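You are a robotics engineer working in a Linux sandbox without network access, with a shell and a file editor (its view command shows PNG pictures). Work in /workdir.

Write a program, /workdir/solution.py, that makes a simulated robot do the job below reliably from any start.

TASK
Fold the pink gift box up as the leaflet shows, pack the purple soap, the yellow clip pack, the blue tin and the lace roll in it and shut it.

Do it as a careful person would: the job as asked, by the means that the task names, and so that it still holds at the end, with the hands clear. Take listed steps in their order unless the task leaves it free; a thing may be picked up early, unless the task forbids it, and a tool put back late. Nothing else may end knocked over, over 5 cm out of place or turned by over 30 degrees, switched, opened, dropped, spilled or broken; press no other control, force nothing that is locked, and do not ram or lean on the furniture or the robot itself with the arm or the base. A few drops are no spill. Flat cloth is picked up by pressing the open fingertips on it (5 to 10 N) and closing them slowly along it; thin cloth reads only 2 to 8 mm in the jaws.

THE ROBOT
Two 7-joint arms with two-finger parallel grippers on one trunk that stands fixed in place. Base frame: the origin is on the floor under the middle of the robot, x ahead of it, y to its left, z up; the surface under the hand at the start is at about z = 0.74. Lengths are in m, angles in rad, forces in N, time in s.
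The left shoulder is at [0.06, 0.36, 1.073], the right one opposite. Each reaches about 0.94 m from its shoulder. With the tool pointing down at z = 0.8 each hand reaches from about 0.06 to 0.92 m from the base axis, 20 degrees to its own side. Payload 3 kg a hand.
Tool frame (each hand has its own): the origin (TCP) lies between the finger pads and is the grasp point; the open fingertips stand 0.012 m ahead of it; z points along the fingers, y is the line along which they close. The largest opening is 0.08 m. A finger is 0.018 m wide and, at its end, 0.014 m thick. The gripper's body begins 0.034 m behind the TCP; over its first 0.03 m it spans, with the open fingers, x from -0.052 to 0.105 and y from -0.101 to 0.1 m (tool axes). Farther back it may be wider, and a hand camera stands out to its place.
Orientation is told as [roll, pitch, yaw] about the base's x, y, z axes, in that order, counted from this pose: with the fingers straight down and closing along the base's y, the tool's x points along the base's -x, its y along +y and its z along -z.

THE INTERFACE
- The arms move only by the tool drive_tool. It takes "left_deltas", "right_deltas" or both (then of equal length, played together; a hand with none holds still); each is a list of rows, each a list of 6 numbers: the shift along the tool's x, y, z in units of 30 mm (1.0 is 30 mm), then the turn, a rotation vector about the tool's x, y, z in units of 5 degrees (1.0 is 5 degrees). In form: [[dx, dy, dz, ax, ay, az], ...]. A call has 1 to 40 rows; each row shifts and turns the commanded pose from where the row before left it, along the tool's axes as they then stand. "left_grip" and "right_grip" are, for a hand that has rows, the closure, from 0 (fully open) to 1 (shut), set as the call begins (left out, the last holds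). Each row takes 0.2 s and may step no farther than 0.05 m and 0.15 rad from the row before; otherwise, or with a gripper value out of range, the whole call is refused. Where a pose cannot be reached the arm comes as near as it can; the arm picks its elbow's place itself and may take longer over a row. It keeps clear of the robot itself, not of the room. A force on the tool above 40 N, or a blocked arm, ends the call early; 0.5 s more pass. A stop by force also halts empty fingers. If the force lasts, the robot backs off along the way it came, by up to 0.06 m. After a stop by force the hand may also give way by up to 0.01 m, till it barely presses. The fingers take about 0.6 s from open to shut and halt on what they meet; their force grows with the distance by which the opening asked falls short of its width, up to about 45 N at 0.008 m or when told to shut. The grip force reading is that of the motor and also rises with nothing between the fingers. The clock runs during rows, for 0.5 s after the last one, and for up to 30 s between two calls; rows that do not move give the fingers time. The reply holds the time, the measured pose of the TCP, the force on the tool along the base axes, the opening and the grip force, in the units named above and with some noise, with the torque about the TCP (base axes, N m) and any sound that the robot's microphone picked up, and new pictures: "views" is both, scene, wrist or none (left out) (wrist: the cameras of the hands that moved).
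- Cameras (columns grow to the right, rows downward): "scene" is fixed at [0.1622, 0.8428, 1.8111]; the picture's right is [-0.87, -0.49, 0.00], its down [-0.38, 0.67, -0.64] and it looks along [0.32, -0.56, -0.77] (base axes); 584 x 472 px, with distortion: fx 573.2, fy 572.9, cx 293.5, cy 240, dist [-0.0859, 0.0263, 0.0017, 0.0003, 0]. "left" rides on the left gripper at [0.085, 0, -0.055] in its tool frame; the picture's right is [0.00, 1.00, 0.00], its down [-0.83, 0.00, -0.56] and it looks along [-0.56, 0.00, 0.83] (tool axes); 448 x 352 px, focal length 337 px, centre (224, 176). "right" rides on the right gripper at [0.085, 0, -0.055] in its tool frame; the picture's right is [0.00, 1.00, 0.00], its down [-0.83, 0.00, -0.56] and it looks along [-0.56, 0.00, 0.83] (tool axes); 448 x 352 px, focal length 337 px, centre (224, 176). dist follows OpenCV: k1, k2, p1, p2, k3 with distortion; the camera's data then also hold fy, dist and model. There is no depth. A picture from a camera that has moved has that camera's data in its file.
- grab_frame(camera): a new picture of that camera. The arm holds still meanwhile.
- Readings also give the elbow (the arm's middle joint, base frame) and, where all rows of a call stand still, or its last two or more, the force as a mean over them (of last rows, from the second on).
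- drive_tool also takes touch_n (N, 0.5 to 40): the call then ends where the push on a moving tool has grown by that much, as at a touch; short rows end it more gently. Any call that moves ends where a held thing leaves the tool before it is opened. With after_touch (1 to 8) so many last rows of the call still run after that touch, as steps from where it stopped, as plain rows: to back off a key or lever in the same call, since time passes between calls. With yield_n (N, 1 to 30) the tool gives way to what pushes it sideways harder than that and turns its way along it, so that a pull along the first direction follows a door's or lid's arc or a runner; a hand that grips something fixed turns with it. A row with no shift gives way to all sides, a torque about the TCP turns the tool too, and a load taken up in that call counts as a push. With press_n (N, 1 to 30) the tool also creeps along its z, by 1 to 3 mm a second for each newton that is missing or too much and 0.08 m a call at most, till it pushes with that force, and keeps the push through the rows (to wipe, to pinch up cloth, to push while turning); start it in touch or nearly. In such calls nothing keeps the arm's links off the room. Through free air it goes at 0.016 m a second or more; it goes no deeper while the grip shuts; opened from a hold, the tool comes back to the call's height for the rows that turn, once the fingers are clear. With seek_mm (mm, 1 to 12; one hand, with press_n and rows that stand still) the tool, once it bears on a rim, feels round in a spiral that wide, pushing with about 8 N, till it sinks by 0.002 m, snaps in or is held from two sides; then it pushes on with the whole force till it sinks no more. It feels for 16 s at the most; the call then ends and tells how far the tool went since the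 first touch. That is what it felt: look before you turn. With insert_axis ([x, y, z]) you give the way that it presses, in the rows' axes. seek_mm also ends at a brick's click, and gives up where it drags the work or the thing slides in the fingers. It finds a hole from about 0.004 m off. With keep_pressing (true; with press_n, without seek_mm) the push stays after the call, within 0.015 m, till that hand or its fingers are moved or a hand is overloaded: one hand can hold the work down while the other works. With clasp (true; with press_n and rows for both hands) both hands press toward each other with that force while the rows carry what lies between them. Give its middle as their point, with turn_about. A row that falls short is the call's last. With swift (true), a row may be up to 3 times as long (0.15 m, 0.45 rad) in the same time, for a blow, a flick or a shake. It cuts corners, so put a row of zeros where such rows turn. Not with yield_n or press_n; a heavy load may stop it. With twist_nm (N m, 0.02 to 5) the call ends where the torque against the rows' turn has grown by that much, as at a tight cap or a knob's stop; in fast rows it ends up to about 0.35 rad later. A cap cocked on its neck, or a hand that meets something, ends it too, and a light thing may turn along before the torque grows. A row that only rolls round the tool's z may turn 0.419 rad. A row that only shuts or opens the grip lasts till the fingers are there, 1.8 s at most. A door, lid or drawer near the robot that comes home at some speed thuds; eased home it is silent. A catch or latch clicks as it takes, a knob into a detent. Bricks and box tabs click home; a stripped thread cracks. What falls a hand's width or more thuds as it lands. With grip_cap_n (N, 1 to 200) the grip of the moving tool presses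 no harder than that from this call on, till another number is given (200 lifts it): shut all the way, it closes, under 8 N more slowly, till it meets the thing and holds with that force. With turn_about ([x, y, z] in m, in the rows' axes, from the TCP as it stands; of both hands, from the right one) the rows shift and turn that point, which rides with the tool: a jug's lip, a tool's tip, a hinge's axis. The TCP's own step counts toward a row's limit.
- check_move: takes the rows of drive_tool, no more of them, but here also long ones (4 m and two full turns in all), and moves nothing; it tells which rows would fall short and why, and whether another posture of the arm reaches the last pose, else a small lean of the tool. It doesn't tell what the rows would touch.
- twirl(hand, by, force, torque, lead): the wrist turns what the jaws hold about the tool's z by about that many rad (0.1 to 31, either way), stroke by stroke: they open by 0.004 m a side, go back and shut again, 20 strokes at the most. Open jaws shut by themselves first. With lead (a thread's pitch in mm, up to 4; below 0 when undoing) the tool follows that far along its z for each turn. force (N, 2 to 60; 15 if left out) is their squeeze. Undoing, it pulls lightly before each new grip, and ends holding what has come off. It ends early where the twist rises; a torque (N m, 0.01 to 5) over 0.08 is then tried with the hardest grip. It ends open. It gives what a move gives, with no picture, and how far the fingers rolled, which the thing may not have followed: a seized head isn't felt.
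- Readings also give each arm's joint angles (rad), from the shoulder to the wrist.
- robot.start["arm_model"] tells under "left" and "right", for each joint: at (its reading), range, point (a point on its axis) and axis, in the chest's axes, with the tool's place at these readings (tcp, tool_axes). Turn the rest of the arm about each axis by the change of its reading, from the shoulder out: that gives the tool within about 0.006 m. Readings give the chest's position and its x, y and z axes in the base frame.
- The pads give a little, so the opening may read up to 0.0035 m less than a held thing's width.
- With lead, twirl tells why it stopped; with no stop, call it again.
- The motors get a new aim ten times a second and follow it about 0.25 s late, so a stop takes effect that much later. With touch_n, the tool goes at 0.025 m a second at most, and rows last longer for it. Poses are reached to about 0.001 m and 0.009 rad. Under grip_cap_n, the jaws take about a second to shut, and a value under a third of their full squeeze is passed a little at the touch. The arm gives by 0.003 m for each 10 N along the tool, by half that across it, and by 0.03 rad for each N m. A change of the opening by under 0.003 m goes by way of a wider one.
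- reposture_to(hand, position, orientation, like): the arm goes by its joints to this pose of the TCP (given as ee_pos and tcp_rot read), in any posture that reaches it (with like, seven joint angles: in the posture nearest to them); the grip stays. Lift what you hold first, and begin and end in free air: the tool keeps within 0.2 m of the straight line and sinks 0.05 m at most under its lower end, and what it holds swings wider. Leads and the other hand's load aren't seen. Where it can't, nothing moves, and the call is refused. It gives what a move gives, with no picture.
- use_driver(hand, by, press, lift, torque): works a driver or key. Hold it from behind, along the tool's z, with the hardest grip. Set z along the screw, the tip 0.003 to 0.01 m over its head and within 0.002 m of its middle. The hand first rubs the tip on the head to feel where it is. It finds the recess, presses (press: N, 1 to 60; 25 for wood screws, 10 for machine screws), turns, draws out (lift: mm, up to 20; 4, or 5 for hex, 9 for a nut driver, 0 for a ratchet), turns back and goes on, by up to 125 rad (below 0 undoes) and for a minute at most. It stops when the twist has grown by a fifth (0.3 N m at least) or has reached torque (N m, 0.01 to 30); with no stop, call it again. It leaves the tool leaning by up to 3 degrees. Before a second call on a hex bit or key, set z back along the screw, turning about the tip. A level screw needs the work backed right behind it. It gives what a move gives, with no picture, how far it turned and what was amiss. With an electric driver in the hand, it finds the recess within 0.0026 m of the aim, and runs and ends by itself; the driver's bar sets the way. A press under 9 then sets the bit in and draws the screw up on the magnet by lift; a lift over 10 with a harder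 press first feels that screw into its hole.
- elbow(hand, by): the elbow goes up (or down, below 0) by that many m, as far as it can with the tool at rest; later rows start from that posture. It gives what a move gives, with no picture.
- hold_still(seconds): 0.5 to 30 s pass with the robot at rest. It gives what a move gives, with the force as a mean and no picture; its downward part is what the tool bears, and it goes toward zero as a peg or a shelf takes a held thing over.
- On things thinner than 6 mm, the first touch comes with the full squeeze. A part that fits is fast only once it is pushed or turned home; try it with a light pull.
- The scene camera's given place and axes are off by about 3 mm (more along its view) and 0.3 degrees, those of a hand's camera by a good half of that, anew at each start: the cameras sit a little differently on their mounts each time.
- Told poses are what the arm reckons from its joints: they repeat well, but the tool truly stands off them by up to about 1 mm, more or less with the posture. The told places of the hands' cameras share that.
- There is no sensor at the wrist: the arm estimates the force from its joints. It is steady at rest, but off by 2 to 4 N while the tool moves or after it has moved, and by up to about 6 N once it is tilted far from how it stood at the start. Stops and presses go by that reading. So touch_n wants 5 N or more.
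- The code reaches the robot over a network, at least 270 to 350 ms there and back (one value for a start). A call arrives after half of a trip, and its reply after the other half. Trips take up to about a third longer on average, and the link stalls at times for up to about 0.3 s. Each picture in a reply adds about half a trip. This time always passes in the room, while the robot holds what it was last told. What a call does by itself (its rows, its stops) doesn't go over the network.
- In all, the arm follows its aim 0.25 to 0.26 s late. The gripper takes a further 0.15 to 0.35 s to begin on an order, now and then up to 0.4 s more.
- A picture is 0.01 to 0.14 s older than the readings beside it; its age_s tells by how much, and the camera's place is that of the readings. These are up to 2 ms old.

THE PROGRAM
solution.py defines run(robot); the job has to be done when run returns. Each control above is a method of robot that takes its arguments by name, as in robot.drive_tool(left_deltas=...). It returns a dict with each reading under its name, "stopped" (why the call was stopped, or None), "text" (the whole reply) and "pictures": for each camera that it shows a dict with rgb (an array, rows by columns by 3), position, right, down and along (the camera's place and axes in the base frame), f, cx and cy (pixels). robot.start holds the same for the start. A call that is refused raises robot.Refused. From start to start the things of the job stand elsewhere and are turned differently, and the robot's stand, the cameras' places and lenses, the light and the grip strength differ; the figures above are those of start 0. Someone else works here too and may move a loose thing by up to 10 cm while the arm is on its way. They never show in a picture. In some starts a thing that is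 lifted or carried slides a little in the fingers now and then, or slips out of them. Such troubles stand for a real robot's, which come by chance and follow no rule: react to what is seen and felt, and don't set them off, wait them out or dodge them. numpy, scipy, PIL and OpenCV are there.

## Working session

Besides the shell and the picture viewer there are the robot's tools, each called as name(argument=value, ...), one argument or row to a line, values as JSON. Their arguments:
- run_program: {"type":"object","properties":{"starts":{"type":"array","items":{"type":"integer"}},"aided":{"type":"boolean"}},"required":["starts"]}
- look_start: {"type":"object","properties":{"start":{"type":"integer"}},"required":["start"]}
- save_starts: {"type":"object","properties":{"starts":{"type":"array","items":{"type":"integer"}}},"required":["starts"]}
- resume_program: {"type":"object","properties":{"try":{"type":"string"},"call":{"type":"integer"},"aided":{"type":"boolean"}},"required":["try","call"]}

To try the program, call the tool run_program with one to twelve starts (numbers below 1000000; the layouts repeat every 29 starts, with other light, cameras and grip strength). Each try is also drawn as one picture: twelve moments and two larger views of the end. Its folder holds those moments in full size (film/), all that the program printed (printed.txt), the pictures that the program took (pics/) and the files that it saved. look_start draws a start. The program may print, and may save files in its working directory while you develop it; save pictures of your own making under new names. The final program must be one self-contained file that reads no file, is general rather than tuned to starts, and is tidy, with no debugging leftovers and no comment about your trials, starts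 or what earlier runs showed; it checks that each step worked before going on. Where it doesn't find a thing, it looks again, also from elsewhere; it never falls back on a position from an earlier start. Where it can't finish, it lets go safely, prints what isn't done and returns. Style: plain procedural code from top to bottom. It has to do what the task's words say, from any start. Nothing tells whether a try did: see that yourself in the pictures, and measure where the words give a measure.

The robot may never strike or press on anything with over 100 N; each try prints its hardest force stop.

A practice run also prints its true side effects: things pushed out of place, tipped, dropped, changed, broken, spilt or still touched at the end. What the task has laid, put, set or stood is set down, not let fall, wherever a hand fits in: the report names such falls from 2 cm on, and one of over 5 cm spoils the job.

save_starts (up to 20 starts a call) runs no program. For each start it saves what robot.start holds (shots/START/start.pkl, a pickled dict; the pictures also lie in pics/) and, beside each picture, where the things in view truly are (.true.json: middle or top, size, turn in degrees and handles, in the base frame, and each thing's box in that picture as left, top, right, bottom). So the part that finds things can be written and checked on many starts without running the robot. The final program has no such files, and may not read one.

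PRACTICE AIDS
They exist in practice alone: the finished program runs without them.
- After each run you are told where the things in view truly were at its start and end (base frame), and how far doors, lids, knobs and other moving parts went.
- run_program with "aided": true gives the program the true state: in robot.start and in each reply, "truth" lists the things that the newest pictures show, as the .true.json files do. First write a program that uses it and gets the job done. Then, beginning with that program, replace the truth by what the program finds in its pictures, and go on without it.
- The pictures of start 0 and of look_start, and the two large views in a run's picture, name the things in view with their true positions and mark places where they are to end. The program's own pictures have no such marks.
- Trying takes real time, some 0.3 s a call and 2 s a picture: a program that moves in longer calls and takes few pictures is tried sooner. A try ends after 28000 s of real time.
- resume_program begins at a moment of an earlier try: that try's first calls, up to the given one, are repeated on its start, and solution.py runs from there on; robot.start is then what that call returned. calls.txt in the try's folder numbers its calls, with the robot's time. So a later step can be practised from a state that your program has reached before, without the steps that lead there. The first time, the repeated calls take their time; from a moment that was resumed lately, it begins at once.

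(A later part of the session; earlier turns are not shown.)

```bash
cd /workdir && cat build.sh && wc -l src/*.py && cat src/p4.py
```

```text
#!/bin/bash
# build.sh final | build.sh '{"resume": "...", "until": "...", "peek": [...]}'
cd /workdir
if [ "$1" = final ]; then cat src/p[1-9].py > solution.py
else (cat src/p[1-9].py; sed "s|@CFG@|${1:-{\}}|" src/dbg.py) > solution.py; fi
python3 -m pyflakes solution.py 2>/dev/null; python3 -m py_compile solution.py && wc -l solution.py
  116 src/dbg.py
   23 src/gather.py
  301 src/p1.py
  469 src/p2.py
  343 src/p3.py
  295 src/p4.py
  360 src/p5.py
   28 src/p9.py
 1935 total


# ---------------------------------------------------------------- the folds

FRONT_PARTS = ("front wall", "wall top", "inner wall")


def both_ways(fold, *arguments):
    """A two-handed step with either hand as the worker."""
    return [fold(worker, holder, *arguments) for worker, holder in (HANDS, HANDS[::-1])]


def panel_edge(panels, finger, length, most, seconds):
    """The free edge of flat panels, `length` from their crease, that is to be held at the angle `most`.

    finger(x, z) is the pose whose pushing edge is x from the crease and z over the table.
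    """
    inward = (fingertip(finger(0, 0)) - fingertip(finger(length, 0))) / length
    return SimpleNamespace(panels=panels, finger=finger, length=length, inward=inward, most=most, seconds=seconds)


def first_stroke(worker, edge, most, seconds):
    """Feel how high the card lies, then lift its edge by friction, which leaves it standing a little."""
    def raised_already():
        return sum(state.angles[panel] for panel in edge.panels) > 12

    finger, length = edge.finger, edge.length
    moves = [go({worker: [finger(length - 22, 20), finger(length - 22, CARD + 4)]}, step=20),
             go({worker: finger(length - 22, CARD - FEEL_DEPTH)}, step=1.5, rest=1, feel=True),
             go({worker: [finger(length - 22, 8), finger(length + 4, 8)]}, step=10),
             go({worker: [finger(length + 4, 0.8), finger(length - 6, 0.8)]}, step=1.5, rest=2, force=14 * edge.inward),
             go({worker: [finger(length * cos(a) - 6, 0.8 + length * sin(a)) for a in range(0, most + 1, 3)]}, hold=seconds)]
    for one in moves:
        one.unless = raised_already
    return moves


def edge_lift(worker, edge):
    """Get in under a flat panel's edge and push the panel over."""
    finger, length, most = edge.finger, edge.length, edge.most
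    arm = length - 9

    def lean(angle):
        return np.interp(angle, (60, 110), (0, 25))

    def behind(angle):
        out = arm + np.interp(angle, (152, 176), (0, 14))
        off = 1.5 + 18 * max(0, -sin(angle + lean(angle)))
        return finger(out * cos(angle) + off * sin(angle), 1.5 + out * sin(angle) - off * cos(angle), lean(angle))

    rising = [finger((length - 1.5) * cos(a), max(2, length * sin(a) - 11), lean(a)) for a in range(15, 91, 5)]
    away = 34 if most < 140 else 12
    return [
        *first_stroke(worker, edge, 33, 2),
        go({worker: [finger(length + 4, length / 2), finger(length + 6, 7), finger(length + 6, 4), finger(length + 5, 2)]},
           step=8),
        go({worker: rising + [behind(a) for a in [*range(95, most, 5), most]]}, hold=edge.seconds),
        go({worker: [behind(a) for a in range(most - 10, 95, -10)]
            + [finger(12, arm + 2, 18), finger(away, arm + 6, 15), finger(away, 75, 15)]})]


def hold_and_lift(worker, holder, press, width, edge):
    """Crease a flat panel while the other hand, this far open, holds the card down at the pose `press`."""
    return [go({holder: lifted(press, 72), worker: edge.finger(edge.length + 16, 75)},
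               openings={holder: width, worker: NEARLY_SHUT}),
            go({holder: lifted(press, 7)}, step=20),
            go({holder: lifted(press, -8)}, step=2, rest=2, force=(0, 0, -27) - 5 * edge.inward),
            *edge_lift(worker, edge),
            go({holder: [press, lifted(press, 72)]})]


def side_edge(s, part, crease, v, *fold):
    def finger(x, z, lean=0):
        return mirrored(tip(crease + x, v, z, 180, -lean, at=(-9, 0)), s)

    return panel_edge([f"{NAME_OF[s]} {part}"], finger, *fold)


def side_ways(s, both_flat):
    """The holder stands in line with the push or, if the other side is flat too, across it at one end."""
    stands = [(tip(-52, v, CARD, 0, -20, at=(9, 0)), NEARLY_SHUT, v) for v in (0, -40, 40)]
    stands += [(tip(-58, e * 35, CARD, 180 + 90 * e, -25, at=(9, 0)), 72, -e * 40) for e in (-1, 1)] * both_flat
    return [way for press, width, v in stands
            for way in both_ways(hold_and_lift, mirrored(press, s), width, side_edge(s, "side", 91.5, v, 49.5, 138, 6))]


def wing_ways(s):
    """The wings get only a light crease: their spring against the sides is what keeps the lid shut."""
    press = mirrored(tip(-52, 192, CARD, 0, -20, at=(9, 0)), s)
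    return both_ways(hold_and_lift, press, NEARLY_SHUT, side_edge(s, "wing", 87.5, 192, 40.7, 100, 1))


def ear_name(s, e):
    return f"{NAME_OF[s]} {'back' if e > 0 else 'front'} ear"


def fold_ear(worker, holder, s, e):
    """Pinch the tip of the back (e = 1) or front (e = -1) ear and swing it in about its crease."""
    arm, first = 47 if e > 0 else 49, np.clip(state.angles[ear_name(s, e)], 0, 100)

    def ear(angle, z=27, out=0):
        pose = tip(91.5 + out - arm * sin(angle), e * (63 + arm * cos(angle)), z, 180 - e * (90 - angle))
        return mirrored(pose, s)

    def wall(z):
        return tip(-s * (91.5 + 0.176 * (z - 1.5)), -e * (40 + 0.2 * (z - 27)), z, 90, -22 * e, -10 * s)

    return [go({holder: wall(90), worker: ear(first, 90, 4)}, openings={holder: 40, worker: 40}),
            go({holder: wall(27), worker: ear(first, 27, 4)}, step=20),
            go({holder: wall(27), worker: ear(first)}, openings={holder: 0, worker: 0}, rest=4),
            go({worker: [ear(a) for a in np.linspace(first, 152, 23)[1:]]}, hold=7),
            go({worker: [ear(a) for a in np.linspace(152, 90, 10)[1:]]}),
            go({holder: [], worker: []}, openings={holder: 32, worker: 32}, rest=3),
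            go({holder: wall(90), worker: ear(90, 90)})]


def ear_ways(s, e):
    return both_ways(fold_ear, s, e)


def curl_front_wall(worker, s):
    """Raise the flat front wall and roll its top and the inner wall over the ears, with open jaws.

    Of two creases this close, the one that gives first takes all the bending. So the finger
    bears near the inner wall's root till the wall top has been creased.
    """
    gap = 54

    def finger(v, z, u=-52):
        return mirrored(tip(u, v, z, 0, 0, -3 if z < 30 else 0, at=(0, gap / 2 + 14)), s)

    def toward(angle):
        return np.array([-cos(angle), sin(angle)])

    def bearing(front, top, inner, out):
        """The point of the inner wall's face that is `out` from its root, with the creases at these angles."""
        root = (-66.7, 1.5) + 49 * toward(front) + 6.5 * toward(front + top)
        return root + out * toward(front + top + inner) - 1.5 * toward(front + top + inner + 90)

    def raising(angle):
        front = (angle - 15) / 1.4
        v, z = bearing(front, (angle - front) / 2, (angle - front) / 2, 47 if angle < 90 else 40)
        return finger(v + np.interp(angle, (20, 50), (4, 0)), max(2, z - np.interp(angle, (25, 50, 89, 90), (24, 7, 7, 0))))

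    edge = panel_edge(FRONT_PARTS, lambda x, z: finger(-122.2 - x, z, 15), 46.8, 130, 5)
    return finger(-185, 90, 15), gap, [
        *first_stroke(worker, edge, 57, 4),
        go({worker: [finger(-160, 48, 15), finger(-180, 35, 15), finger(-180, 7), finger(-178, 2)]}, step=10),
        go({worker: [finger(-172, 2), finger(-168, 2), *map(raising, range(20, 35, 2))]}),
        go({worker: [raising(a) for a in range(35, edge.most + 1, 5)]}, hold=edge.seconds),
        go({worker: [raising(a) for a in range(120, 89, -10)] + [finger(-145, 85), finger(-145, 56)]}, step=12),
        go({worker: [finger(-112, 66), finger(-85, 73), finger(*bearing(86, 14, 14, 18))]}, step=5),
        go({worker: [finger(*bearing(86, top, min(24, 6 + top / 1.8), 18)) for top in range(20, 71, 5)]}),
        go({worker: finger(-43, 45)}, step=1.5, hold=3),
        go({worker: [finger(-34, 52), finger(-18, 52), finger(-18, 38)]}, step=4)]


def scoop_front_wall(worker, s):
    """Stand a front wall up that is curled already: one finger pushes it, the other comes down inside."""
    def jaws(v, z, roll=38):
        return mirrored(tip(-52, v, z, 0, 0, roll, at=(0, -20)), s)

    return jaws(-130, 90), 40, [
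        go({worker: jaws(-130, 33)}, step=12),
        go({worker: [jaws(-97, 33), jaws(-69, 36)] + [jaws(-69, 37, roll) for roll in range(36, -1, -3)]}, step=4)]


def roll_front_wall(worker, holder, s, start):
    """After `start` has brought the jaws astride the wall, pinch it and press the tabs home with the palm."""
    def wall(z, out=0):
        return mirrored(tip(91.5 + out, 30, z, 90, 25), s)

    def astride(z, v=-63.5, lean=0):
        return mirrored(turned_about((0, -66.7, 1.5), (lean, 0, 0)) @ tip(-52, v, z), s)

    def rock(most):
        """If the tabs jam on the base, leaning the wall outward lifts them."""
        return go({worker: [astride(14, lean=a) for a in (*range(most), *[most] * 4, *range(most, -1, -1))]},
                  rest=2, unless=lambda: tabs_home() or opening(worker) < 11.5)

    hover, gap, moves = start(worker, s)
    latch = [go({worker: astride(14, -60)}, openings={worker: 18}, step=2, rest=2, unless=tabs_home),
             go({worker: astride(14)}, openings={worker: 0}, step=2, rest=4, unless=tabs_home), rock(5), rock(9),
             go({worker: []}, grip_cap_n=7, rest=4, unless=tabs_home),
             go({worker: astride(3)}, step=1.5, rest=3, unless=tabs_home),
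             go({worker: []}, rest=2, force=(0, 0, -28), hold=2, unless=tabs_home),
             go({worker: astride(3)}, openings={worker: 12}, rest=8, unless=tabs_home)]
    recrease = [go({worker: astride(14, -54)}, openings={worker: 30}, step=3, rest=2, unless=tabs_home),
                go({worker: astride(0, -54)}, step=1.5, rest=2, unless=tabs_home),
                go({worker: []}, rest=2, force=(0, 0, -32), unless=tabs_home),
                go({worker: []}, rest=35, unless=tabs_home)]
    return [go({holder: wall(90, 4), worker: hover}, openings={holder: 40, worker: gap}),
            go({holder: wall(30, 4)}, step=20), go({holder: wall(30)}, openings={holder: 0}, rest=4), *moves,
            go({worker: astride(38, -54)}, openings={worker: 30}, step=4, rest=2),
            go({worker: astride(14, -54)}, step=4), *latch, *recrease, *latch,
            go({worker: astride(12), holder: []}, openings={worker: 30, holder: 34}, step=4, rest=2),
            go({worker: astride(80), holder: wall(90, 2)}, step=20)]


def tabs_home():
    return state.clicks >= 2


def front_wall_ways(start):
    return both_ways(roll_front_wall, 1, start) + both_ways(roll_front_wall, -1, start)


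def fold_flap(worker, holder, s):
    """The flap is creased past square, so that it finds its way in behind the front wall by itself."""
    def finger(x, z, lean=0):
        return tip(s * 50, 238.4 + x, z, 270, -lean, at=(-9, 0))

    press = tip(0, 144, CARD, 90, -26.5, at=(9, 0))
    return hold_and_lift(worker, holder, press, 60, panel_edge(["flap"], finger, 41.6, 180, 8))


def flap_ways():
    return [fold_flap("left", "right", -1), fold_flap("right", "left", 1)]


def lid_swing(back, lid):
    """What takes the flat lid to where it is with the back wall and the lid at these angles."""
    return turned_about((0, 66.6, 1.5), (back, 0, 0)) @ turned_about((0, 115.5, 1.5), (lid, 0, 0))


def raise_back_wall(worker, holder, s):
    """Pinch a wing and swing the lid, and the back wall with it, upright."""
    def wall(z):
        return mirrored(tip(-91.5, -30 - 0.7 * (z - 28), z, 90, -35), s)

    def wing(angle, z=22, out=0):
        pose = tip(87.5 + out, 187 + 0.53 * (z - 22), z, 270, -28)
        return mirrored(lid_swing(angle, state.angles["lid"]) @ pose, s)

    first = state.angles["back wall"]
    return [go({holder: wall(80), worker: wing(first, 80, 12)}, openings={holder: 40, worker: 60}),
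            go({holder: wall(28), worker: wing(first, 22, 12)}, step=20),
            go({holder: wall(28), worker: wing(first)}, openings={holder: 0, worker: 0}, rest=4),
            go({worker: [wing(a) for a in np.linspace(first, 90, 31)[1:]]}, hold=7),
            go({worker: [wing(a) for a in range(87, 47, -3)]}),
            go({worker: wing(48, 22, 12), holder: []}, openings={worker: 60, holder: 34}, rest=3),
            go({worker: wing(48, 80, 12), holder: wall(80)})]


def back_wall_ways():
    return [raise_back_wall("right", "left", 1), raise_back_wall("left", "right", -1)]


def crease(panel, ways, later, expected, good):
    """Fold a panel by one of ways() till it is seen to rest within `good`; `later` are the next steps' ways."""
    state.creased.append(panel)
    for _ in range(TRIES):
        if attempt(panel, [ways()] + later):
            state.angles[panel] = expected
        look([{panel: angle} for angle in range(0, 121, 8)])
        if good[0] <= state.angles[panel] <= good[1]:
            return
    raise Unfinished(f"the {panel} could not be folded")


def lock_front_wall():
    """Roll the front wall till its tabs click into their slots and it is seen to stay."""
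    locked = dict(zip(FRONT_PARTS, (90, 82, 99)))
    shapes = [(a, b, c) for a in (0, 25, 45, 65, 90) for b in (0, 25, 50, 80) for c in (0, 25, 50, 75, 100)]
    state.creased += FRONT_PARTS
    for _ in range(TRIES):
        if state.angles["front wall"] <= 70:
            state.clicks = 0
        curled = sum(state.angles[part] for part in FRONT_PARTS) > 125
        if attempt("front wall", [front_wall_ways(scoop_front_wall if curled else curl_front_wall)]):
            state.angles.update(locked)
        look([dict(zip(FRONT_PARTS, shape)) for shape in shapes])
        if tabs_home() and state.angles["front wall"] > 70:
            state.angles.update(locked)
            state.creased = [panel for panel in state.creased if "front" not in panel and panel not in locked]
            return
    raise Unfinished("the front wall did not lock")


def fold_box():
    """Sides, ears, front wall and back wall; the wings and the flap are creased while the lid still lies flat."""
    first = min(NAME_OF, key=lambda s: troubles_at(state.place[None], side_ways(s, True)).min())
    ears = [(s, e) for s in NAME_OF for e in (-1, 1)]
    later = [ear_ways(s, e) for s, e in ears] + [front_wall_ways(curl_front_wall)]
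    for s in (first, -first):
        crease(NAME_OF[s] + " side", partial(side_ways, s, s == first), later, 81, (70, 100))
    for s, e in ears:
        crease(ear_name(s, e), partial(ear_ways, s, e), later, 88, (78, 105))
    lock_front_wall()
    later = [wing_ways(s) for s in NAME_OF] + [flap_ways(), back_wall_ways()]
    for s in NAME_OF:
        crease(NAME_OF[s] + " wing", partial(wing_ways, s), later, 50, (38, 75))
    crease("flap", flap_ways, later[-1:], 102, (98, 120))
    state.creased.append("lid")
    crease("back wall", back_wall_ways, [packing_ways(), shutting_ways()], 41, (26, 70))
```

```bash
cd /workdir && cat src/p5.py src/p9.py
```

```text
# ---------------------------------------------------------------- packing

GRIP_HEIGHT = 2.5       # of the fingertips over what a good lies on
DEEPEST = 8.5           # fingertips this high in the box leave the palm just over its walls
SQUEEZE = 15
TOUCH = 9


def other(hand):
    return HANDS[1 - HANDS.index(hand)]


def placed_rim(name, lying):
    return apply(on_table(lying.place), good_rim(name, lying.level + GOODS[name].height))


def clash(poses, width, but, loaded=False):
    """How far the box and the goods, all but one, would come within 5 mm of a hand at these poses."""
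    points = [apply(pose, EDGE_POINTS[name, CARD][0]) for name, pose in panel_frames(state.place, state.angles).items()
              if name != "base"]
    for name, lying in state.lying.items():
        rim = placed_rim(name, lying)
        points += [np.linspace(rim, corner, 9).reshape(-1, 3) for corner in rim[::len(rim) // 4]] * (name != but)
    points = np.vstack(points)
    fingers = [((-9, 9), sorted((s * width / 2, s * (width / 2 + thick))), z)
               for s in (-1, 1) for thick, z in ((14, (-5, 12)), (24, (-34, -8)))]
    low, high = np.moveaxis(np.array(HAND_BLOCKS + fingers + [LOAD_BLOCK] * loaded), 2, 0)
    seen = [apply(np.linalg.inv(pose), points)[:, None] for pose in poses]
    return max(0, 5 + max(np.minimum(one - low, high - one).min(2).max() for one in seen))


def pose_trouble(hand, *poses):
    return hand_trouble(hand, np.array([poses]))[0]


def viewpoints(spot):
    """Hands and poses for looking straight down on a spot, the easiest first."""
    x, y = np.clip(spot[0], 330, state.edge + TABLE_DEPTH - 60), spot[1]
    options = [(hand, yaw, tip(x, y, TABLE_Z + 215, yaw, 25)) for hand in HANDS for yaw in range(0, 360, 45)]
    options.sort(key=lambda one: pose_trouble(one[0], one[2]) + 0.03 * abs(wrap(one[1] + 90 * SIDE_OF[one[0]])))
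    return [(hand, pose) for hand, _, pose in options]


def inspect(spot, viewpoint=0):
    """Look straight down on a spot; the goods that lie there are noted and their names returned."""
    hand, pose = viewpoints(spot)[viewpoint]
    views = photograph({hand: pose, other(hand): parked(other(hand), spot)})
    if in_box(spot)[1] and not locate(views):
        look()
    found = {name: sight(name, view) for name in GOODS for view in views if view.hand == hand}
    found = {name: lying for name, lying in found.items() if lying}
    state.lying.update(found)
    state.expected.update({name: lying.place[:2] for name, lying in found.items()})
    return found


def find(name):
    """Look for a good where it ought to be, then round that spot, then all over the table."""
    spot = state.expected.get(name, state.board)
    near = [spot + 110 * np.array([cos(a), sin(a)]) for a in range(0, 360, 90)]
    far = [(state.edge + x, y) for y in range(-420, 481, 180) for x in (130, 370)]
    state.lying.pop(name, None)
    for where, viewpoint in [(spot, 0), (spot, 2), (spot, 3)] + [(one, 0) for one in near + [state.place] + far]:
        if name in inspect(where, viewpoint):
            return state.lying[name]
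    raise Unfinished(f"the {name} was not found lying flat")


def spans(name):
    """For each size that the jaws can span: the tool's yaws on the good, and its poses for setting it down."""
    kind = GOODS[name]
    u, v = kind.slot
    if kind.round:
        return [(kind.width, range(0, 360, 30), [tip(u, v, DEEPEST, 90)])]
    return [(kind.width, (90, 270), [tip(u, 0, DEEPEST, yaw) for yaw in (0, 180)]),
            (kind.length, (0, 180), [tip(0.62 * u, -5, DEEPEST, 90)])]


def grips_on(name, lying):
    """The ways of gripping a good: the hand's pose there and in the box, and the jaws' opening on and off it."""
    kind, grips = GOODS[name], []
    z = DEEPEST if lying.level == CARD else lying.level + GRIP_HEIGHT
    for across, yaws, drops in spans(name):
        shifts = (0,) if kind.round else np.linspace(-1, 1, 5) * (kind.width + kind.length - across - 22) / 2
        grips += [SimpleNamespace(pose=on_table(lying.place) @ tip(0, 0, z, yaw) @ frame((shift, 0, 0)),
                                  drop=drop @ frame((shift, 0, 0)), shift=shift, across=across, wide=min(80, across + spare))
                  for yaw in yaws for drop in drops for shift in shifts for spare in (18, 12, 7)]
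    return grips


def packing_ways():
    """The right hand's poses in the box, for choosing where the box is to stand."""
    return [[go({"right": lifted(spans(name)[0][2][k], z)}) for name in GOODS for z in (120, 0)] for k in (0, -1)]


def best_grip(name, lying):
    """The hand and the grip that will give the least trouble and have not failed yet."""
    def trouble(hand, pose):
        return pose_trouble(hand, lifted(pose, 25), lifted(pose, 110))

    failures, options = state.tried.setdefault(name, []), []
    for grip in grips_on(name, lying):
        cost = 5 * clash([grip.pose], grip.wide, name) + 0.3 * abs(grip.shift) + grip.across - 0.5 * grip.wide
        cost += 10 * sum(np.abs(grip.pose - pose)[:2].max() < 4 for pose in failures)
        end = box_frame() @ grip.drop
        for hand in HANDS:
            swing = abs(heading(hand, grip.pose) - heading(hand, end))
            options.append((cost + trouble(hand, grip.pose) + trouble(hand, end) + 0.03 * swing, hand, grip))
    return min(options, key=lambda option: option[0])[1:]


def holds(hand, grip):
    return abs(opening(hand) - grip.across + 1) < 4


def lower(hand, pose):
    """Go down to a pose, or to a touch on the way; the result is how far short the hand has stopped."""
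    try:
        drive({hand: pose}, step=5, rest=1, touch_n=TOUCH)
    except Trouble:
        pass
    return state.aim[hand][2, 3] - pose[2, 3]


def carry(hand, name, grip, end, **options):
    """Take a held good to a pose: up, across as low as is clear, and down."""
    start = state.aim[hand]
    for height in (78, 110, 150, SAFE_Z):
        way = [lifted(pose, max(0, TABLE_Z + height - fingertip(pose)[2])) for pose in (start, end)]
        if clash(poses_between(hand, *way, 12), grip.across, name, loaded=True) == 0:
            break
    drive({hand: way + [end], other(hand): []}, step=25, **options)
    if not holds(hand, grip):
        raise Trouble("it has slipped")


def release(hand, name, grip):
    set_openings({hand: grip.across + 6}, rest=4)
    state.expected[name] = state.aim[hand][:2, 3]
    state.lying.pop(name, None)
    drive({hand: lifted(state.aim[hand], 60)}, step=12)


def pick_up(name, lying, hand, grip):
    """Grip a good after a last look at it from close by."""
    zero_drift()
    travel({hand: lifted(grip.pose, 105), other(hand): parked(other(hand), lying.place)},
           rest=2, pictures=True, openings={hand: grip.wide})
    closer = next(sight(name, view) for view in new_views() if view.hand == hand)
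    if closer is None or np.linalg.norm(closer.place[:2] - lying.place[:2]) > 6:
        state.doubts += 1
        if lying.level != CARD and state.doubts < (4 if closer else 2):
            raise Trouble("it is not where it was")
        closer = lying
    state.doubts = 0
    turn = 0 if GOODS[name].round else wrap(2 * (closer.place[2] - lying.place[2])) / 2
    pose = on_table((*closer.place[:2], lying.place[2] + turn)) @ np.linalg.inv(on_table(lying.place)) @ grip.pose
    pose = lifted(pose, closer.level - lying.level)
    drive({hand: [lifted(pose, 65), lifted(pose, 52 if lying.level == CARD else 27)]}, step=20)
    short = lower(hand, pose)
    if short > 7:
        state.tried[name].append(grip.pose)
        if len(state.tried[name]) < 3:      # after that, it may well lie on top of what the finger has met
            raise Trouble("a finger came down on something")
    drive({hand: lifted(state.aim[hand], 2 * (short > 0.5))}, rest=7, openings={hand: 0}, grip_cap_n=SQUEEZE)
    if not holds(hand, grip):
        raise Trouble("the jaws did not close on it squarely")


def put_in(name, lying, hand, grip):
    """Move a good into the box. If it can't be set down there, it goes back to where it was."""
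    pick_up(name, lying, hand, grip)
    taken_from = state.aim[hand]
    try:
        for _ in range(3):
            place = state.place
            carry(hand, name, grip, box_frame() @ lifted(grip.drop, 120), rest=2, pictures=True)
            if not locate(new_views()):
                raise Trouble("the box is not where it was")
            if np.linalg.norm(state.place[:2] - place[:2]) < 15:
                break
        move({hand: [lifted(grip.drop, 100), lifted(grip.drop, 62)]}, step=20)
        short = lower(hand, box_frame() @ grip.drop)     # a good that has slid in the jaws meets the floor early
        if short > 12.5 or not holds(hand, grip):
            raise Trouble("it did not go in")
        release(hand, name, grip)
    except Trouble:
        state.expected[name] = state.aim[hand][:2, 3]
        wait(1)
        if state.pinching[hand] and opening(hand) > 10:
            carry(hand, name, grip, lifted(taken_from, 30))
            lower(hand, taken_from)
            release(hand, name, grip)
        look()
        raise


def shoving_ways(name, lying):
    """Push a good toward its place in the box, along u or else along v; none if it lies badly for that."""
    kind, (spot, inside) = GOODS[name], in_box(lying.place)
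    askew = 0 if kind.round else abs(wrap(2 * (lying.place[2] - state.place[2] - 90))) / 2
    if not inside or askew > 25:
        return []

    def finger(along, z=DEEPEST + 2.5):
        return tip(*(spot + way * (along - behind)), z, 90)

    for axis, least, behind in ((0, 6, kind.length / 2 + NEARLY_SHUT / 2 + 14), (1, 2, kind.width / 2 + 9)):
        to_go = kind.slot[axis] - spot[axis]
        way, far = np.eye(2)[axis] * np.sign(to_go), abs(to_go)
        for gap in (7, 3):
            if far > least and clash([box_frame() @ finger(-gap)], NEARLY_SHUT, name) < 3.5:
                return [[go({hand: finger(-gap, 130)}, openings={hand: NEARLY_SHUT}), go({hand: finger(-gap, 60)}, step=20),
                         go({hand: finger(-gap)}, step=5, touch_n=TOUCH), go({hand: finger(far)}, step=3, rest=1),
                         go({hand: finger(far - 6)}, step=3), go({hand: finger(far - 6, 80)}, step=20)] for hand in HANDS]
    return []


def stowed(name, lying):
    """Whether a good lies on the box's floor, clear of where the lid's wings and flap will come."""
    rim = apply(np.linalg.inv(box_frame()), placed_rim(name, lying))[:, :2]
    low, high = GOODS[name].zone
    return (rim >= low).all() and (rim <= high).all()


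def pack(name):
    for _ in range(2 * TRIES):
        lying = find(name)
        if stowed(name, lying):
            return
        try:
            if ways := shoving_ways(name, lying):
                perform(ways[troubles_at(state.place[None], ways).argmin()])
                continue
            hand, grip = best_grip(name, lying)
            if lying.level == CARD and clash([grip.pose], grip.wide, name) > 5.5:
                return      # it is in the box, and no finger fits in beside it
            put_in(name, lying, hand, grip)
        except Trouble as trouble:
            print(f"{name}: {trouble}")
            let_go()
    if not in_box(find(name).place)[1]:
        raise Unfinished(f"the {name} could not be packed")


def pack_goods():
    state.packing, state.margin = True, 54
    try:
        choose_way([packing_ways(), shutting_ways()])
    except Trouble as trouble:
        print("moving the box:", trouble)
        let_go()
        look()
    for name in GOODS:
        pack(name)
    seen = inspect(state.place)
    for name in GOODS:
        if name not in seen or not in_box(seen[name].place)[1]:
            pack(name)


# ---------------------------------------------------------------- shutting the lid

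HANDOVER = 51           # the lid's angle at which the hands change over to the wings


def straddle(s, lid, out, up=0):
    """Open jaws astride the lid's edge and its wing, with the lid at this angle on the upright back wall."""
    pose = frame((89 + out, 220, 21.85 - up), (0, 140, 0)) @ tip(0, 0, 0, 270, -10, at=(9, -17))
    return mirrored(lid_swing(90, lid) @ pose, s)


def lid_finger(s, v, z):
    return tip(s * 35, v + 9, z, 270)


def on_lid(s, lid, off=0):
    arm = np.interp(lid, (0, 90), (112, 100))
    return lid_finger(s, 66.6 - arm * sin(lid) + 1.5 * cos(lid) + off, 50.5 + arm * cos(lid) + 1.5 * sin(lid) + off)


def swing_lid(worker, holder, s):
    """Hold the front wall down and push the lid up and over till its wings are just above the sides."""
    def press(z):
        return tip(0, -64, z, 90, -40, at=(9, 0))

    back, lid = state.angles["back wall"], state.angles["back wall"] + state.angles["lid"]
    v = 66.6 + 49 * cos(back) + 125.5 * cos(lid) + 20
    first = int(np.clip(np.degrees(np.arctan2(49 * sin(back) + 124 * sin(lid), v - 86.6)), 25, 88))
    rising = [lid_finger(s, 66.6 + 174.5 * cos(a) + 1.5 * sin(a), 1.5 + 173 * sin(a) - np.interp(a, (30, 43, 90), (22, 29, 10)))
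              for a in range(first, 89, 3)]
    return [go({holder: press(90), worker: lid_finger(s, v, 200)}, openings={holder: 50, worker: NEARLY_SHUT}),
            go({holder: press(58)}, step=12), go({holder: press(48)}, step=2, rest=1),
            go({worker: lid_finger(s, v, fingertip(rising[0])[2])}, step=20),
            go({worker: rising + [on_lid(s, a) for a in range(3, HANDOVER + 1, 3)]}, hold=8),
            go({holder: press(60)}, step=3),
            go({holder: mirrored(tip(-60, -120, 110, 90, -20), s)}),
            go({holder: mirrored(tip(-200, -80, 150, 90), s)}, openings={holder: 34})]


def tuck_wings(worker, holder, s):
    """Take the lid over by its wings, one hand after the other, squeeze them in and lower it.

    The wings are squeezed till one of them lies on its finger's pad, which centres the loose box.
    """
    def approach(side):
        return [straddle(side, HANDOVER, out, up) for out, up in ((60, 30), (25, 8), (25, 0))]

    def both(*stages):
        """Each stage: the lid's angle, how far the jaws are out and up, and how far the box is drawn forward."""
        return {hand: [frame((0, -drawn, 0)) @ straddle(side, angle, out, up) for angle, out, up, drawn in stages]
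                for hand, side in ((worker, s), (holder, -s))}

    squeeze = [(47, 18, 0, 3), (44, 13, 0, 4), (41, 9, 0, 5), (37, 2, 0, 6), (37, -6, 0, 7), (37, -14, 0, 9), (38, -14, 0, 16)]
    sink = [(a, np.interp(a, (53, 68), (-14, 8)), 0, 16 + (min(a, 62) - 38) / 2) for a in range(41, 72, 3)]
    return [go({holder: approach(-s)}, step=15),
            go({worker: on_lid(s, HANDOVER, 25)}, step=6),
            go({worker: [mirrored(tip(200, 60, 200, 180), s), mirrored(tip(220, 0, 180, 90), s)]}, openings={worker: 34}),
            go({worker: approach(s)}, step=15),
            go(both(*squeeze, *sink), step=9, hold=5),
            go(both((71, 14, 12, 28)), step=4), go(both((71, 40, 50, 28)), step=12)]


def shutting_ways():
    return [swing_lid(*hands, s) + tuck_wings(*hands, s) for hands, s in ((HANDS[::-1], 1), (HANDS, -1))]


def press_lid(hand):
    def finger(z):
        return {hand: tip(0, -25, z, 90)}

    return [go(finger(150), openings={hand: NEARLY_SHUT}), go(finger(115), step=15), go(finger(51), step=3, hold=8),
            go(finger(62), step=3), go(finger(100), step=15)]


def wings_inside():
    return state.angles["back wall"] > 78 and state.angles["lid"] > 50


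def shut_box():
    """Tuck the wings in and press the lid home, till it is seen to stay down with no hand on it."""
    def shape(back, lid):
        return {"back wall": back, "lid": lid, **{name + " wing": 88 if lid > 45 else 55 for name in NAME_OF.values()}}

    state.margin = 0
    shapes = [shape(back, lid) for back in (35, 50, 65, 80, 90) for lid in range(0, 91, 10)]
    for _ in range(TRIES + 1):
        if wings_inside():
            if attempt("lid", [[press_lid(hand) for hand in HANDS]], carrying=False):
                state.angles.update(shape(89, 92))
                wait(5)
        elif attempt("wings", [shutting_ways()]):
            state.angles.update(shape(89, 66))
            state.place = state.place + (*box_frame()[:2, 1] * -35, 0)
        look(shapes)
        if state.angles["back wall"] > 84 and state.angles["back wall"] + state.angles["lid"] > 177:
            return
    raise Unfinished("the lid would not stay shut")


# ---------------------------------------------------------------- the job

def begin(robot):
    state.robot, state.reply = robot, robot.start
    state.aim = {hand: tool_pose(hand) for hand in HANDS}
    state.mount = {hand: np.zeros(6) for hand in HANDS}
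    state.pinching = {hand: False for hand in HANDS}
    state.place = np.array([520.0, 170.0, 0.0])
    state.angles = {name: 0.0 for name in PANELS}
    state.white, state.lying, state.expected, state.tried = {}, {}, {}, {}
    state.creased, state.packing, state.margin = [], False, 14
    state.clicks = state.doubts = 0


def run(robot):
    begin(robot)
    jobs = [("finding the box", survey), ("folding the box", fold_box), ("packing the goods", pack_goods),
            ("shutting the lid", shut_box)]
    for number, (_, job) in enumerate(jobs):
        try:
            job()
        except (Trouble, Unfinished) as trouble:
            let_go()
            print(f"Stopped: {trouble}. Not done: {', '.join(name for name, _ in jobs[number:])}.")
            return
    print("The box is folded, packed and shut.")
```

```bash
cd /workdir && ./build.sh final && cat src/p1.py
```

```text
1796 solution.py
"""Fold the pink gift box, pack the four goods in it and shut it.

Lengths are in mm and angles in degrees. Poses are 4 x 4 matrices. The box frame has its origin
on the table under the middle of the base, u along the front wall, v toward the lid and z up.
Card springs back, so each crease is set by folding it too far and holding it there.
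"""
import re
from functools import partial
from types import SimpleNamespace

import cv2
import numpy as np
from scipy.optimize import least_squares
from scipy.spatial.transform import Rotation

HANDS = ("left", "right")
SIDE_OF = {"left": 1, "right": -1}
TABLE_Z = 740.0
TABLE_DEPTH = 505.0     # from the table's front edge to the leaflet and the trays
SAFE_Z = 190.0          # fingertips this high over the table pass over everything
NEARLY_SHUT = 4.0
GIVE = 0.33             # of a blocked tool, in mm for each newton
TRIES = 5

state = SimpleNamespace()


class Trouble(Exception):
    """A move or a look did not go as it should; the step may be tried again."""


class Unfinished(Exception):
    """A step has failed for good."""


# ---------------------------------------------------------------- geometry

def sin(angle):
    return np.sin(np.radians(angle))


def cos(angle):
    return np.cos(np.radians(angle))


def wrap(angle):
    return (angle + 180) % 360 - 180


def frame(position=(0, 0, 0), turn=(0, 0, 0)):
    """A pose from a position and a rotation vector."""
    pose = np.eye(4)
    pose[:3, :3] = cv2.Rodrigues(np.radians(np.array(turn, float)))[0]
    pose[:3, 3] = position
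    return pose


def on_table(place):
    """The frame of a thing that lies at (x, y, yaw); also for an array of such places."""
    x, y, yaw = np.moveaxis(np.asarray(place, float), -1, 0)
    c, s, zero = cos(yaw), sin(yaw), 0 * yaw
    rows = [[c, -s, zero, x], [s, c, zero, y], [zero, zero, zero + 1, zero + TABLE_Z], [zero, zero, zero, zero + 1]]
    return np.moveaxis(np.array(rows), (0, 1), (-2, -1))


def turned_about(point, turn):
    return frame(point, turn) @ frame(-np.array(point, float))


def apply(pose, points):
    return np.asarray(points, float) @ pose[:3, :3].T + pose[:3, 3]


def turn_of(pose):
    return Rotation.from_matrix(pose[:3, :3]).as_rotvec(degrees=True)


def tip(u, v, z, yaw=0, pitch=0, roll=0, at=(0, 0)):
    """The tool pose that puts the point `at` of the fingertips' plane at (u, v, z)."""
    pose = frame((u, v, z))
    lean = Rotation.from_euler("xyz", [roll, pitch, yaw], degrees=True)
    pose[:3, :3] = lean.as_matrix() @ np.diag([-1.0, 1.0, -1.0])
    return pose @ frame((-at[0], -at[1], -12))


def mirrored(pose, s):
    """The same tool pose on the box's other side, if s is -1."""
    return np.diag([s, 1, 1, 1]) @ pose @ np.diag([1, s, 1, 1])


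def lifted(pose, by):
    return frame((0, 0, by)) @ pose


def fingertip(pose):
    return pose[..., :3, 3] + 12 * pose[..., :3, 2]


def heading(hand, pose):
    """The tool's yaw, counted the way round that the wrist can take."""
    x, z = pose[..., :3, 0], pose[..., :3, 2]
    level = x[..., :2] + z[..., :2] * x[..., 2:] / (1 - z[..., 2:])
    yaw = np.degrees(np.arctan2(-level[..., 1], -level[..., 0]))
    return easy_heading(hand, pose) + wrap(yaw - easy_heading(hand, pose))


def easy_heading(hand, pose):
    """The yaw at which the last joint is in the middle of its range."""
    arm = pose[..., :3, 3] - 210 * pose[..., :3, 2] - shoulder(hand)
    return np.degrees(np.arctan2(arm[..., 1], arm[..., 0])) - 45 * SIDE_OF[hand]


def shoulder(hand):
    return np.array([60.0, 360.0 * SIDE_OF[hand], 1073.0])


# ---------------------------------------------------------------- moving the hands

def tool_pose(hand):
    roll, pitch, yaw = np.degrees(state.reply[hand + "_tcp_rot"])
    pose = tip(0, 0, 0, yaw, pitch, roll)
    pose[:3, 3] = np.array(state.reply[hand + "_ee_pos"]) * 1000
    return pose


def opening(hand):
    return state.reply[hand + "_opening"] * 1000


def rows_needed(hand, start, end, step):
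    swing = heading(hand, end) - heading(hand, start)
    lean = turn_of(np.linalg.inv(start) @ frame(turn=(0, 0, -swing)) @ end)
    way = np.linalg.norm(end[:3, 3] - start[:3, 3])
    return int(np.ceil(max(way / step, (abs(swing) + np.linalg.norm(lean)) / 7.8, 1) - 1e-6))


def poses_between(hand, start, end, count):
    swing = heading(hand, end) - heading(hand, start)
    lean = turn_of(np.linalg.inv(start) @ frame(turn=(0, 0, -swing)) @ end)
    poses = []
    for part in np.linspace(0, 1, count + 1)[1:]:
        pose = frame(turn=(0, 0, swing * part)) @ start @ frame(turn=lean * part)
        pose[:3, 3] = start[:3, 3] + part * (end[:3, 3] - start[:3, 3])
        poses.append(pose)
    return poses


def rows_along(track):
    steps = [np.linalg.inv(a) @ b for a, b in zip(track, track[1:])]
    return [(one[:3, 3] / 30).tolist() + (turn_of(one) / 5).tolist() for one in steps]


def drive(paths, step=40, rest=0, openings=None, pictures=False, **options):
    """Lead hands together through poses of the base frame; a hand with [] only holds still."""
    paths = {hand: way if isinstance(way, list) else [way] for hand, way in paths.items()}
    tracks = {hand: [state.aim[hand]] for hand in paths}
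    for index in range(max(len(way) for way in paths.values())):
        ends = {hand: way[index] if index < len(way) else tracks[hand][-1] for hand, way in paths.items()}
        count = max(rows_needed(hand, tracks[hand][-1], ends[hand], step) for hand in paths)
        for hand in paths:
            tracks[hand] += poses_between(hand, tracks[hand][-1], ends[hand], count)
    ahead = {hand: track[1:] + track[-1:] * rest for hand, track in tracks.items()}
    for hand, width in (openings or {}).items():
        options[hand + "_grip"] = float(np.clip(1 - width / 80, 0, 1))
        state.pinching[hand] = width == 0
        options.setdefault("grip_cap_n", 200)
    while count := max(map(len, ahead.values())):
        rows = {hand + "_deltas": rows_along([state.aim[hand]] + way[:40]) for hand, way in ahead.items()}
        try:
            state.reply = state.robot.drive_tool(views="wrist" if pictures and count <= 40 else "none", **rows, **options)
        except state.robot.Refused as refusal:
            raise Trouble(f"a move was refused: {refusal}")
        state.clicks += sum(line.count("click") for line in state.reply["text"].splitlines() if "heard" in line)
        trouble, played = state.reply["stopped"], 40
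        for hand, way in ahead.items():
            short = f"{hand} hand out of reach" in state.reply["text"]
            state.aim[hand] = tool_pose(hand) if short else way[:40][-1]
            miss = np.linalg.inv(way[:40][-1]) @ tool_pose(hand)
            if np.linalg.norm(miss[:3, 3]) > (14 if short else 24) or np.linalg.norm(turn_of(miss)) > 6:
                trouble = trouble or f"the {hand} arm fell short"
        if trouble:
            state.aim = {hand: tool_pose(hand) for hand in HANDS}
            loose = re.search(r"row (\d+) \((left|right) hand\): the held thing left", trouble)
            if not loose or (state.pinching[loose[2]] and loose[2] not in (openings or {})):
                raise Trouble(trouble)
            played = max(1, int(loose[1]) - 1)      # card has slid out of jaws that only guided it
        ahead = {hand: way[played:] for hand, way in ahead.items()}


def wound_up(hand):
    joints = state.reply[hand + "_joint angles"]
    return abs(joints[2]) > 1.3 or abs(joints[4]) > 1.9


def reposture(hand, pose):
    """Go to a pose in free air by the joints; an arm that has wound itself up unwinds on the way."""
    turn = Rotation.from_matrix(pose[:3, :3] @ np.diag([-1.0, 1.0, -1.0])).as_euler("xyz")
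    like, s = state.reply[hand + "_joint angles"], SIDE_OF[hand]
    if wound_up(hand):
        bearing = np.radians(easy_heading(hand, pose) + 45 * s)
        like = [-s * bearing, like[1] * np.cos(like[2]), 0, like[3], 0, 0.9, s * (np.radians(heading(hand, pose)) - bearing)]
    try:
        state.reply = state.robot.reposture_to(hand=hand, position=(pose[:3, 3] / 1000).tolist(),
                                               orientation=turn.tolist(), like=list(map(float, like)))
        state.aim[hand] = tool_pose(hand) if state.reply["stopped"] else pose
    except state.robot.Refused:
        state.aim[hand] = tool_pose(hand)


def zero_drift():
    """Rows are relative, so from time to time tell each arm outright where it is meant to be."""
    for hand in HANDS:
        reposture(hand, raised(state.aim[hand]) if wound_up(hand) else state.aim[hand])


def box_frame():
    return on_table(state.place)


def move(paths, **options):
    """Like drive, with poses of the box frame."""
    box = box_frame()
    drive({hand: [box @ pose for pose in way] if isinstance(way, list) else box @ way
           for hand, way in paths.items()}, **options)


def set_openings(openings, rest=3, **options):
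    drive({hand: [] for hand in openings}, rest=rest, openings=openings, **options)


def wait(seconds):
    state.reply = state.robot.hold_still(seconds=seconds)


def bear(hand, force):
    """Correct a blocked tool's aim till it pushes with this force (N, box frame); the result is the shift."""
    before, turn = state.aim[hand], box_frame()[:3, :3]
    for _ in range(4):
        lack = turn @ force + state.reply[hand + "_wrist_force"]
        if np.linalg.norm(lack) < 3:
            break
        drive({hand: frame(GIVE * lack) @ state.aim[hand]}, step=2, rest=2)
    return (state.aim[hand] - before)[:3, 3] @ turn


def let_go():
    """Open what pinches and draw both hands back out of the work; if that is blocked, also apart."""
    for number, apart in enumerate((0, 30, 30, 0, 50, 50)):
        try:
            if any(state.pinching.values()):
                set_openings({hand: opening(hand) + 24 for hand in HANDS if state.pinching[hand]})
            low = [hand for hand in HANDS if fingertip(state.aim[hand])[2] < TABLE_Z + SAFE_Z - 5]
            if low:
                if apart:
                    drive({hand: frame((0, SIDE_OF[hand] * apart, 10)) @ state.aim[hand] for hand in HANDS}, step=10)
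                backed = {hand: state.aim[hand] @ frame((0, 0, -45)) for hand in low}
                drive({hand: [pose, raised(pose)] for hand, pose in backed.items()}, step=15)
            return
        except Trouble:
            for hand in HANDS:
                if number >= 2 and wound_up(hand):
                    reposture(hand, raised(state.aim[hand]))


def raised(pose):
    return lifted(pose, max(0, TABLE_Z + SAFE_Z - fingertip(pose)[2]))


def spread(poses):
    """Both hands' poses, drawn apart along y till each can turn freely."""
    def outmost(hand):
        wrist = poses[hand][:3, 3] - 150 * poses[hand][:3, 2]
        return min(SIDE_OF[hand] * poses[hand][1, 3], SIDE_OF[hand] * wrist[1])
    lack = max(0, 290 - outmost("left") - outmost("right"))
    return {hand: frame((0, SIDE_OF[hand] * lack / 2, 0)) @ poses[hand] for hand in HANDS}


def stages_to(targets):
    """Both hands' poses on the way up, apart, across and down to these targets."""
    here = {hand: raised(state.aim[hand]) for hand in HANDS}
    there = {hand: raised(targets[hand]) for hand in HANDS}
    return [here, spread(here), spread(there), there, targets]


def travel(targets, **options):
    stages = stages_to(targets)
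    drive({hand: [stage[hand] for stage in stages] for hand in HANDS}, step=45, **options)


def can_follow(stages):
    """Ask the robot whether its arms could go through these pairs of poses."""
    tracks = {hand: [state.aim[hand]] for hand in HANDS}
    for stage in stages:
        count = max(1 + int(abs(heading(hand, stage[hand]) - heading(hand, tracks[hand][-1])) / 100) for hand in HANDS)
        for hand in HANDS:
            tracks[hand] += poses_between(hand, tracks[hand][-1], stage[hand], count)
    try:
        reply = state.robot.check_move(**{hand + "_deltas": rows_along(tracks[hand][:41]) for hand in HANDS})
    except state.robot.Refused:
        return True
    return "short" not in reply["text"]
```

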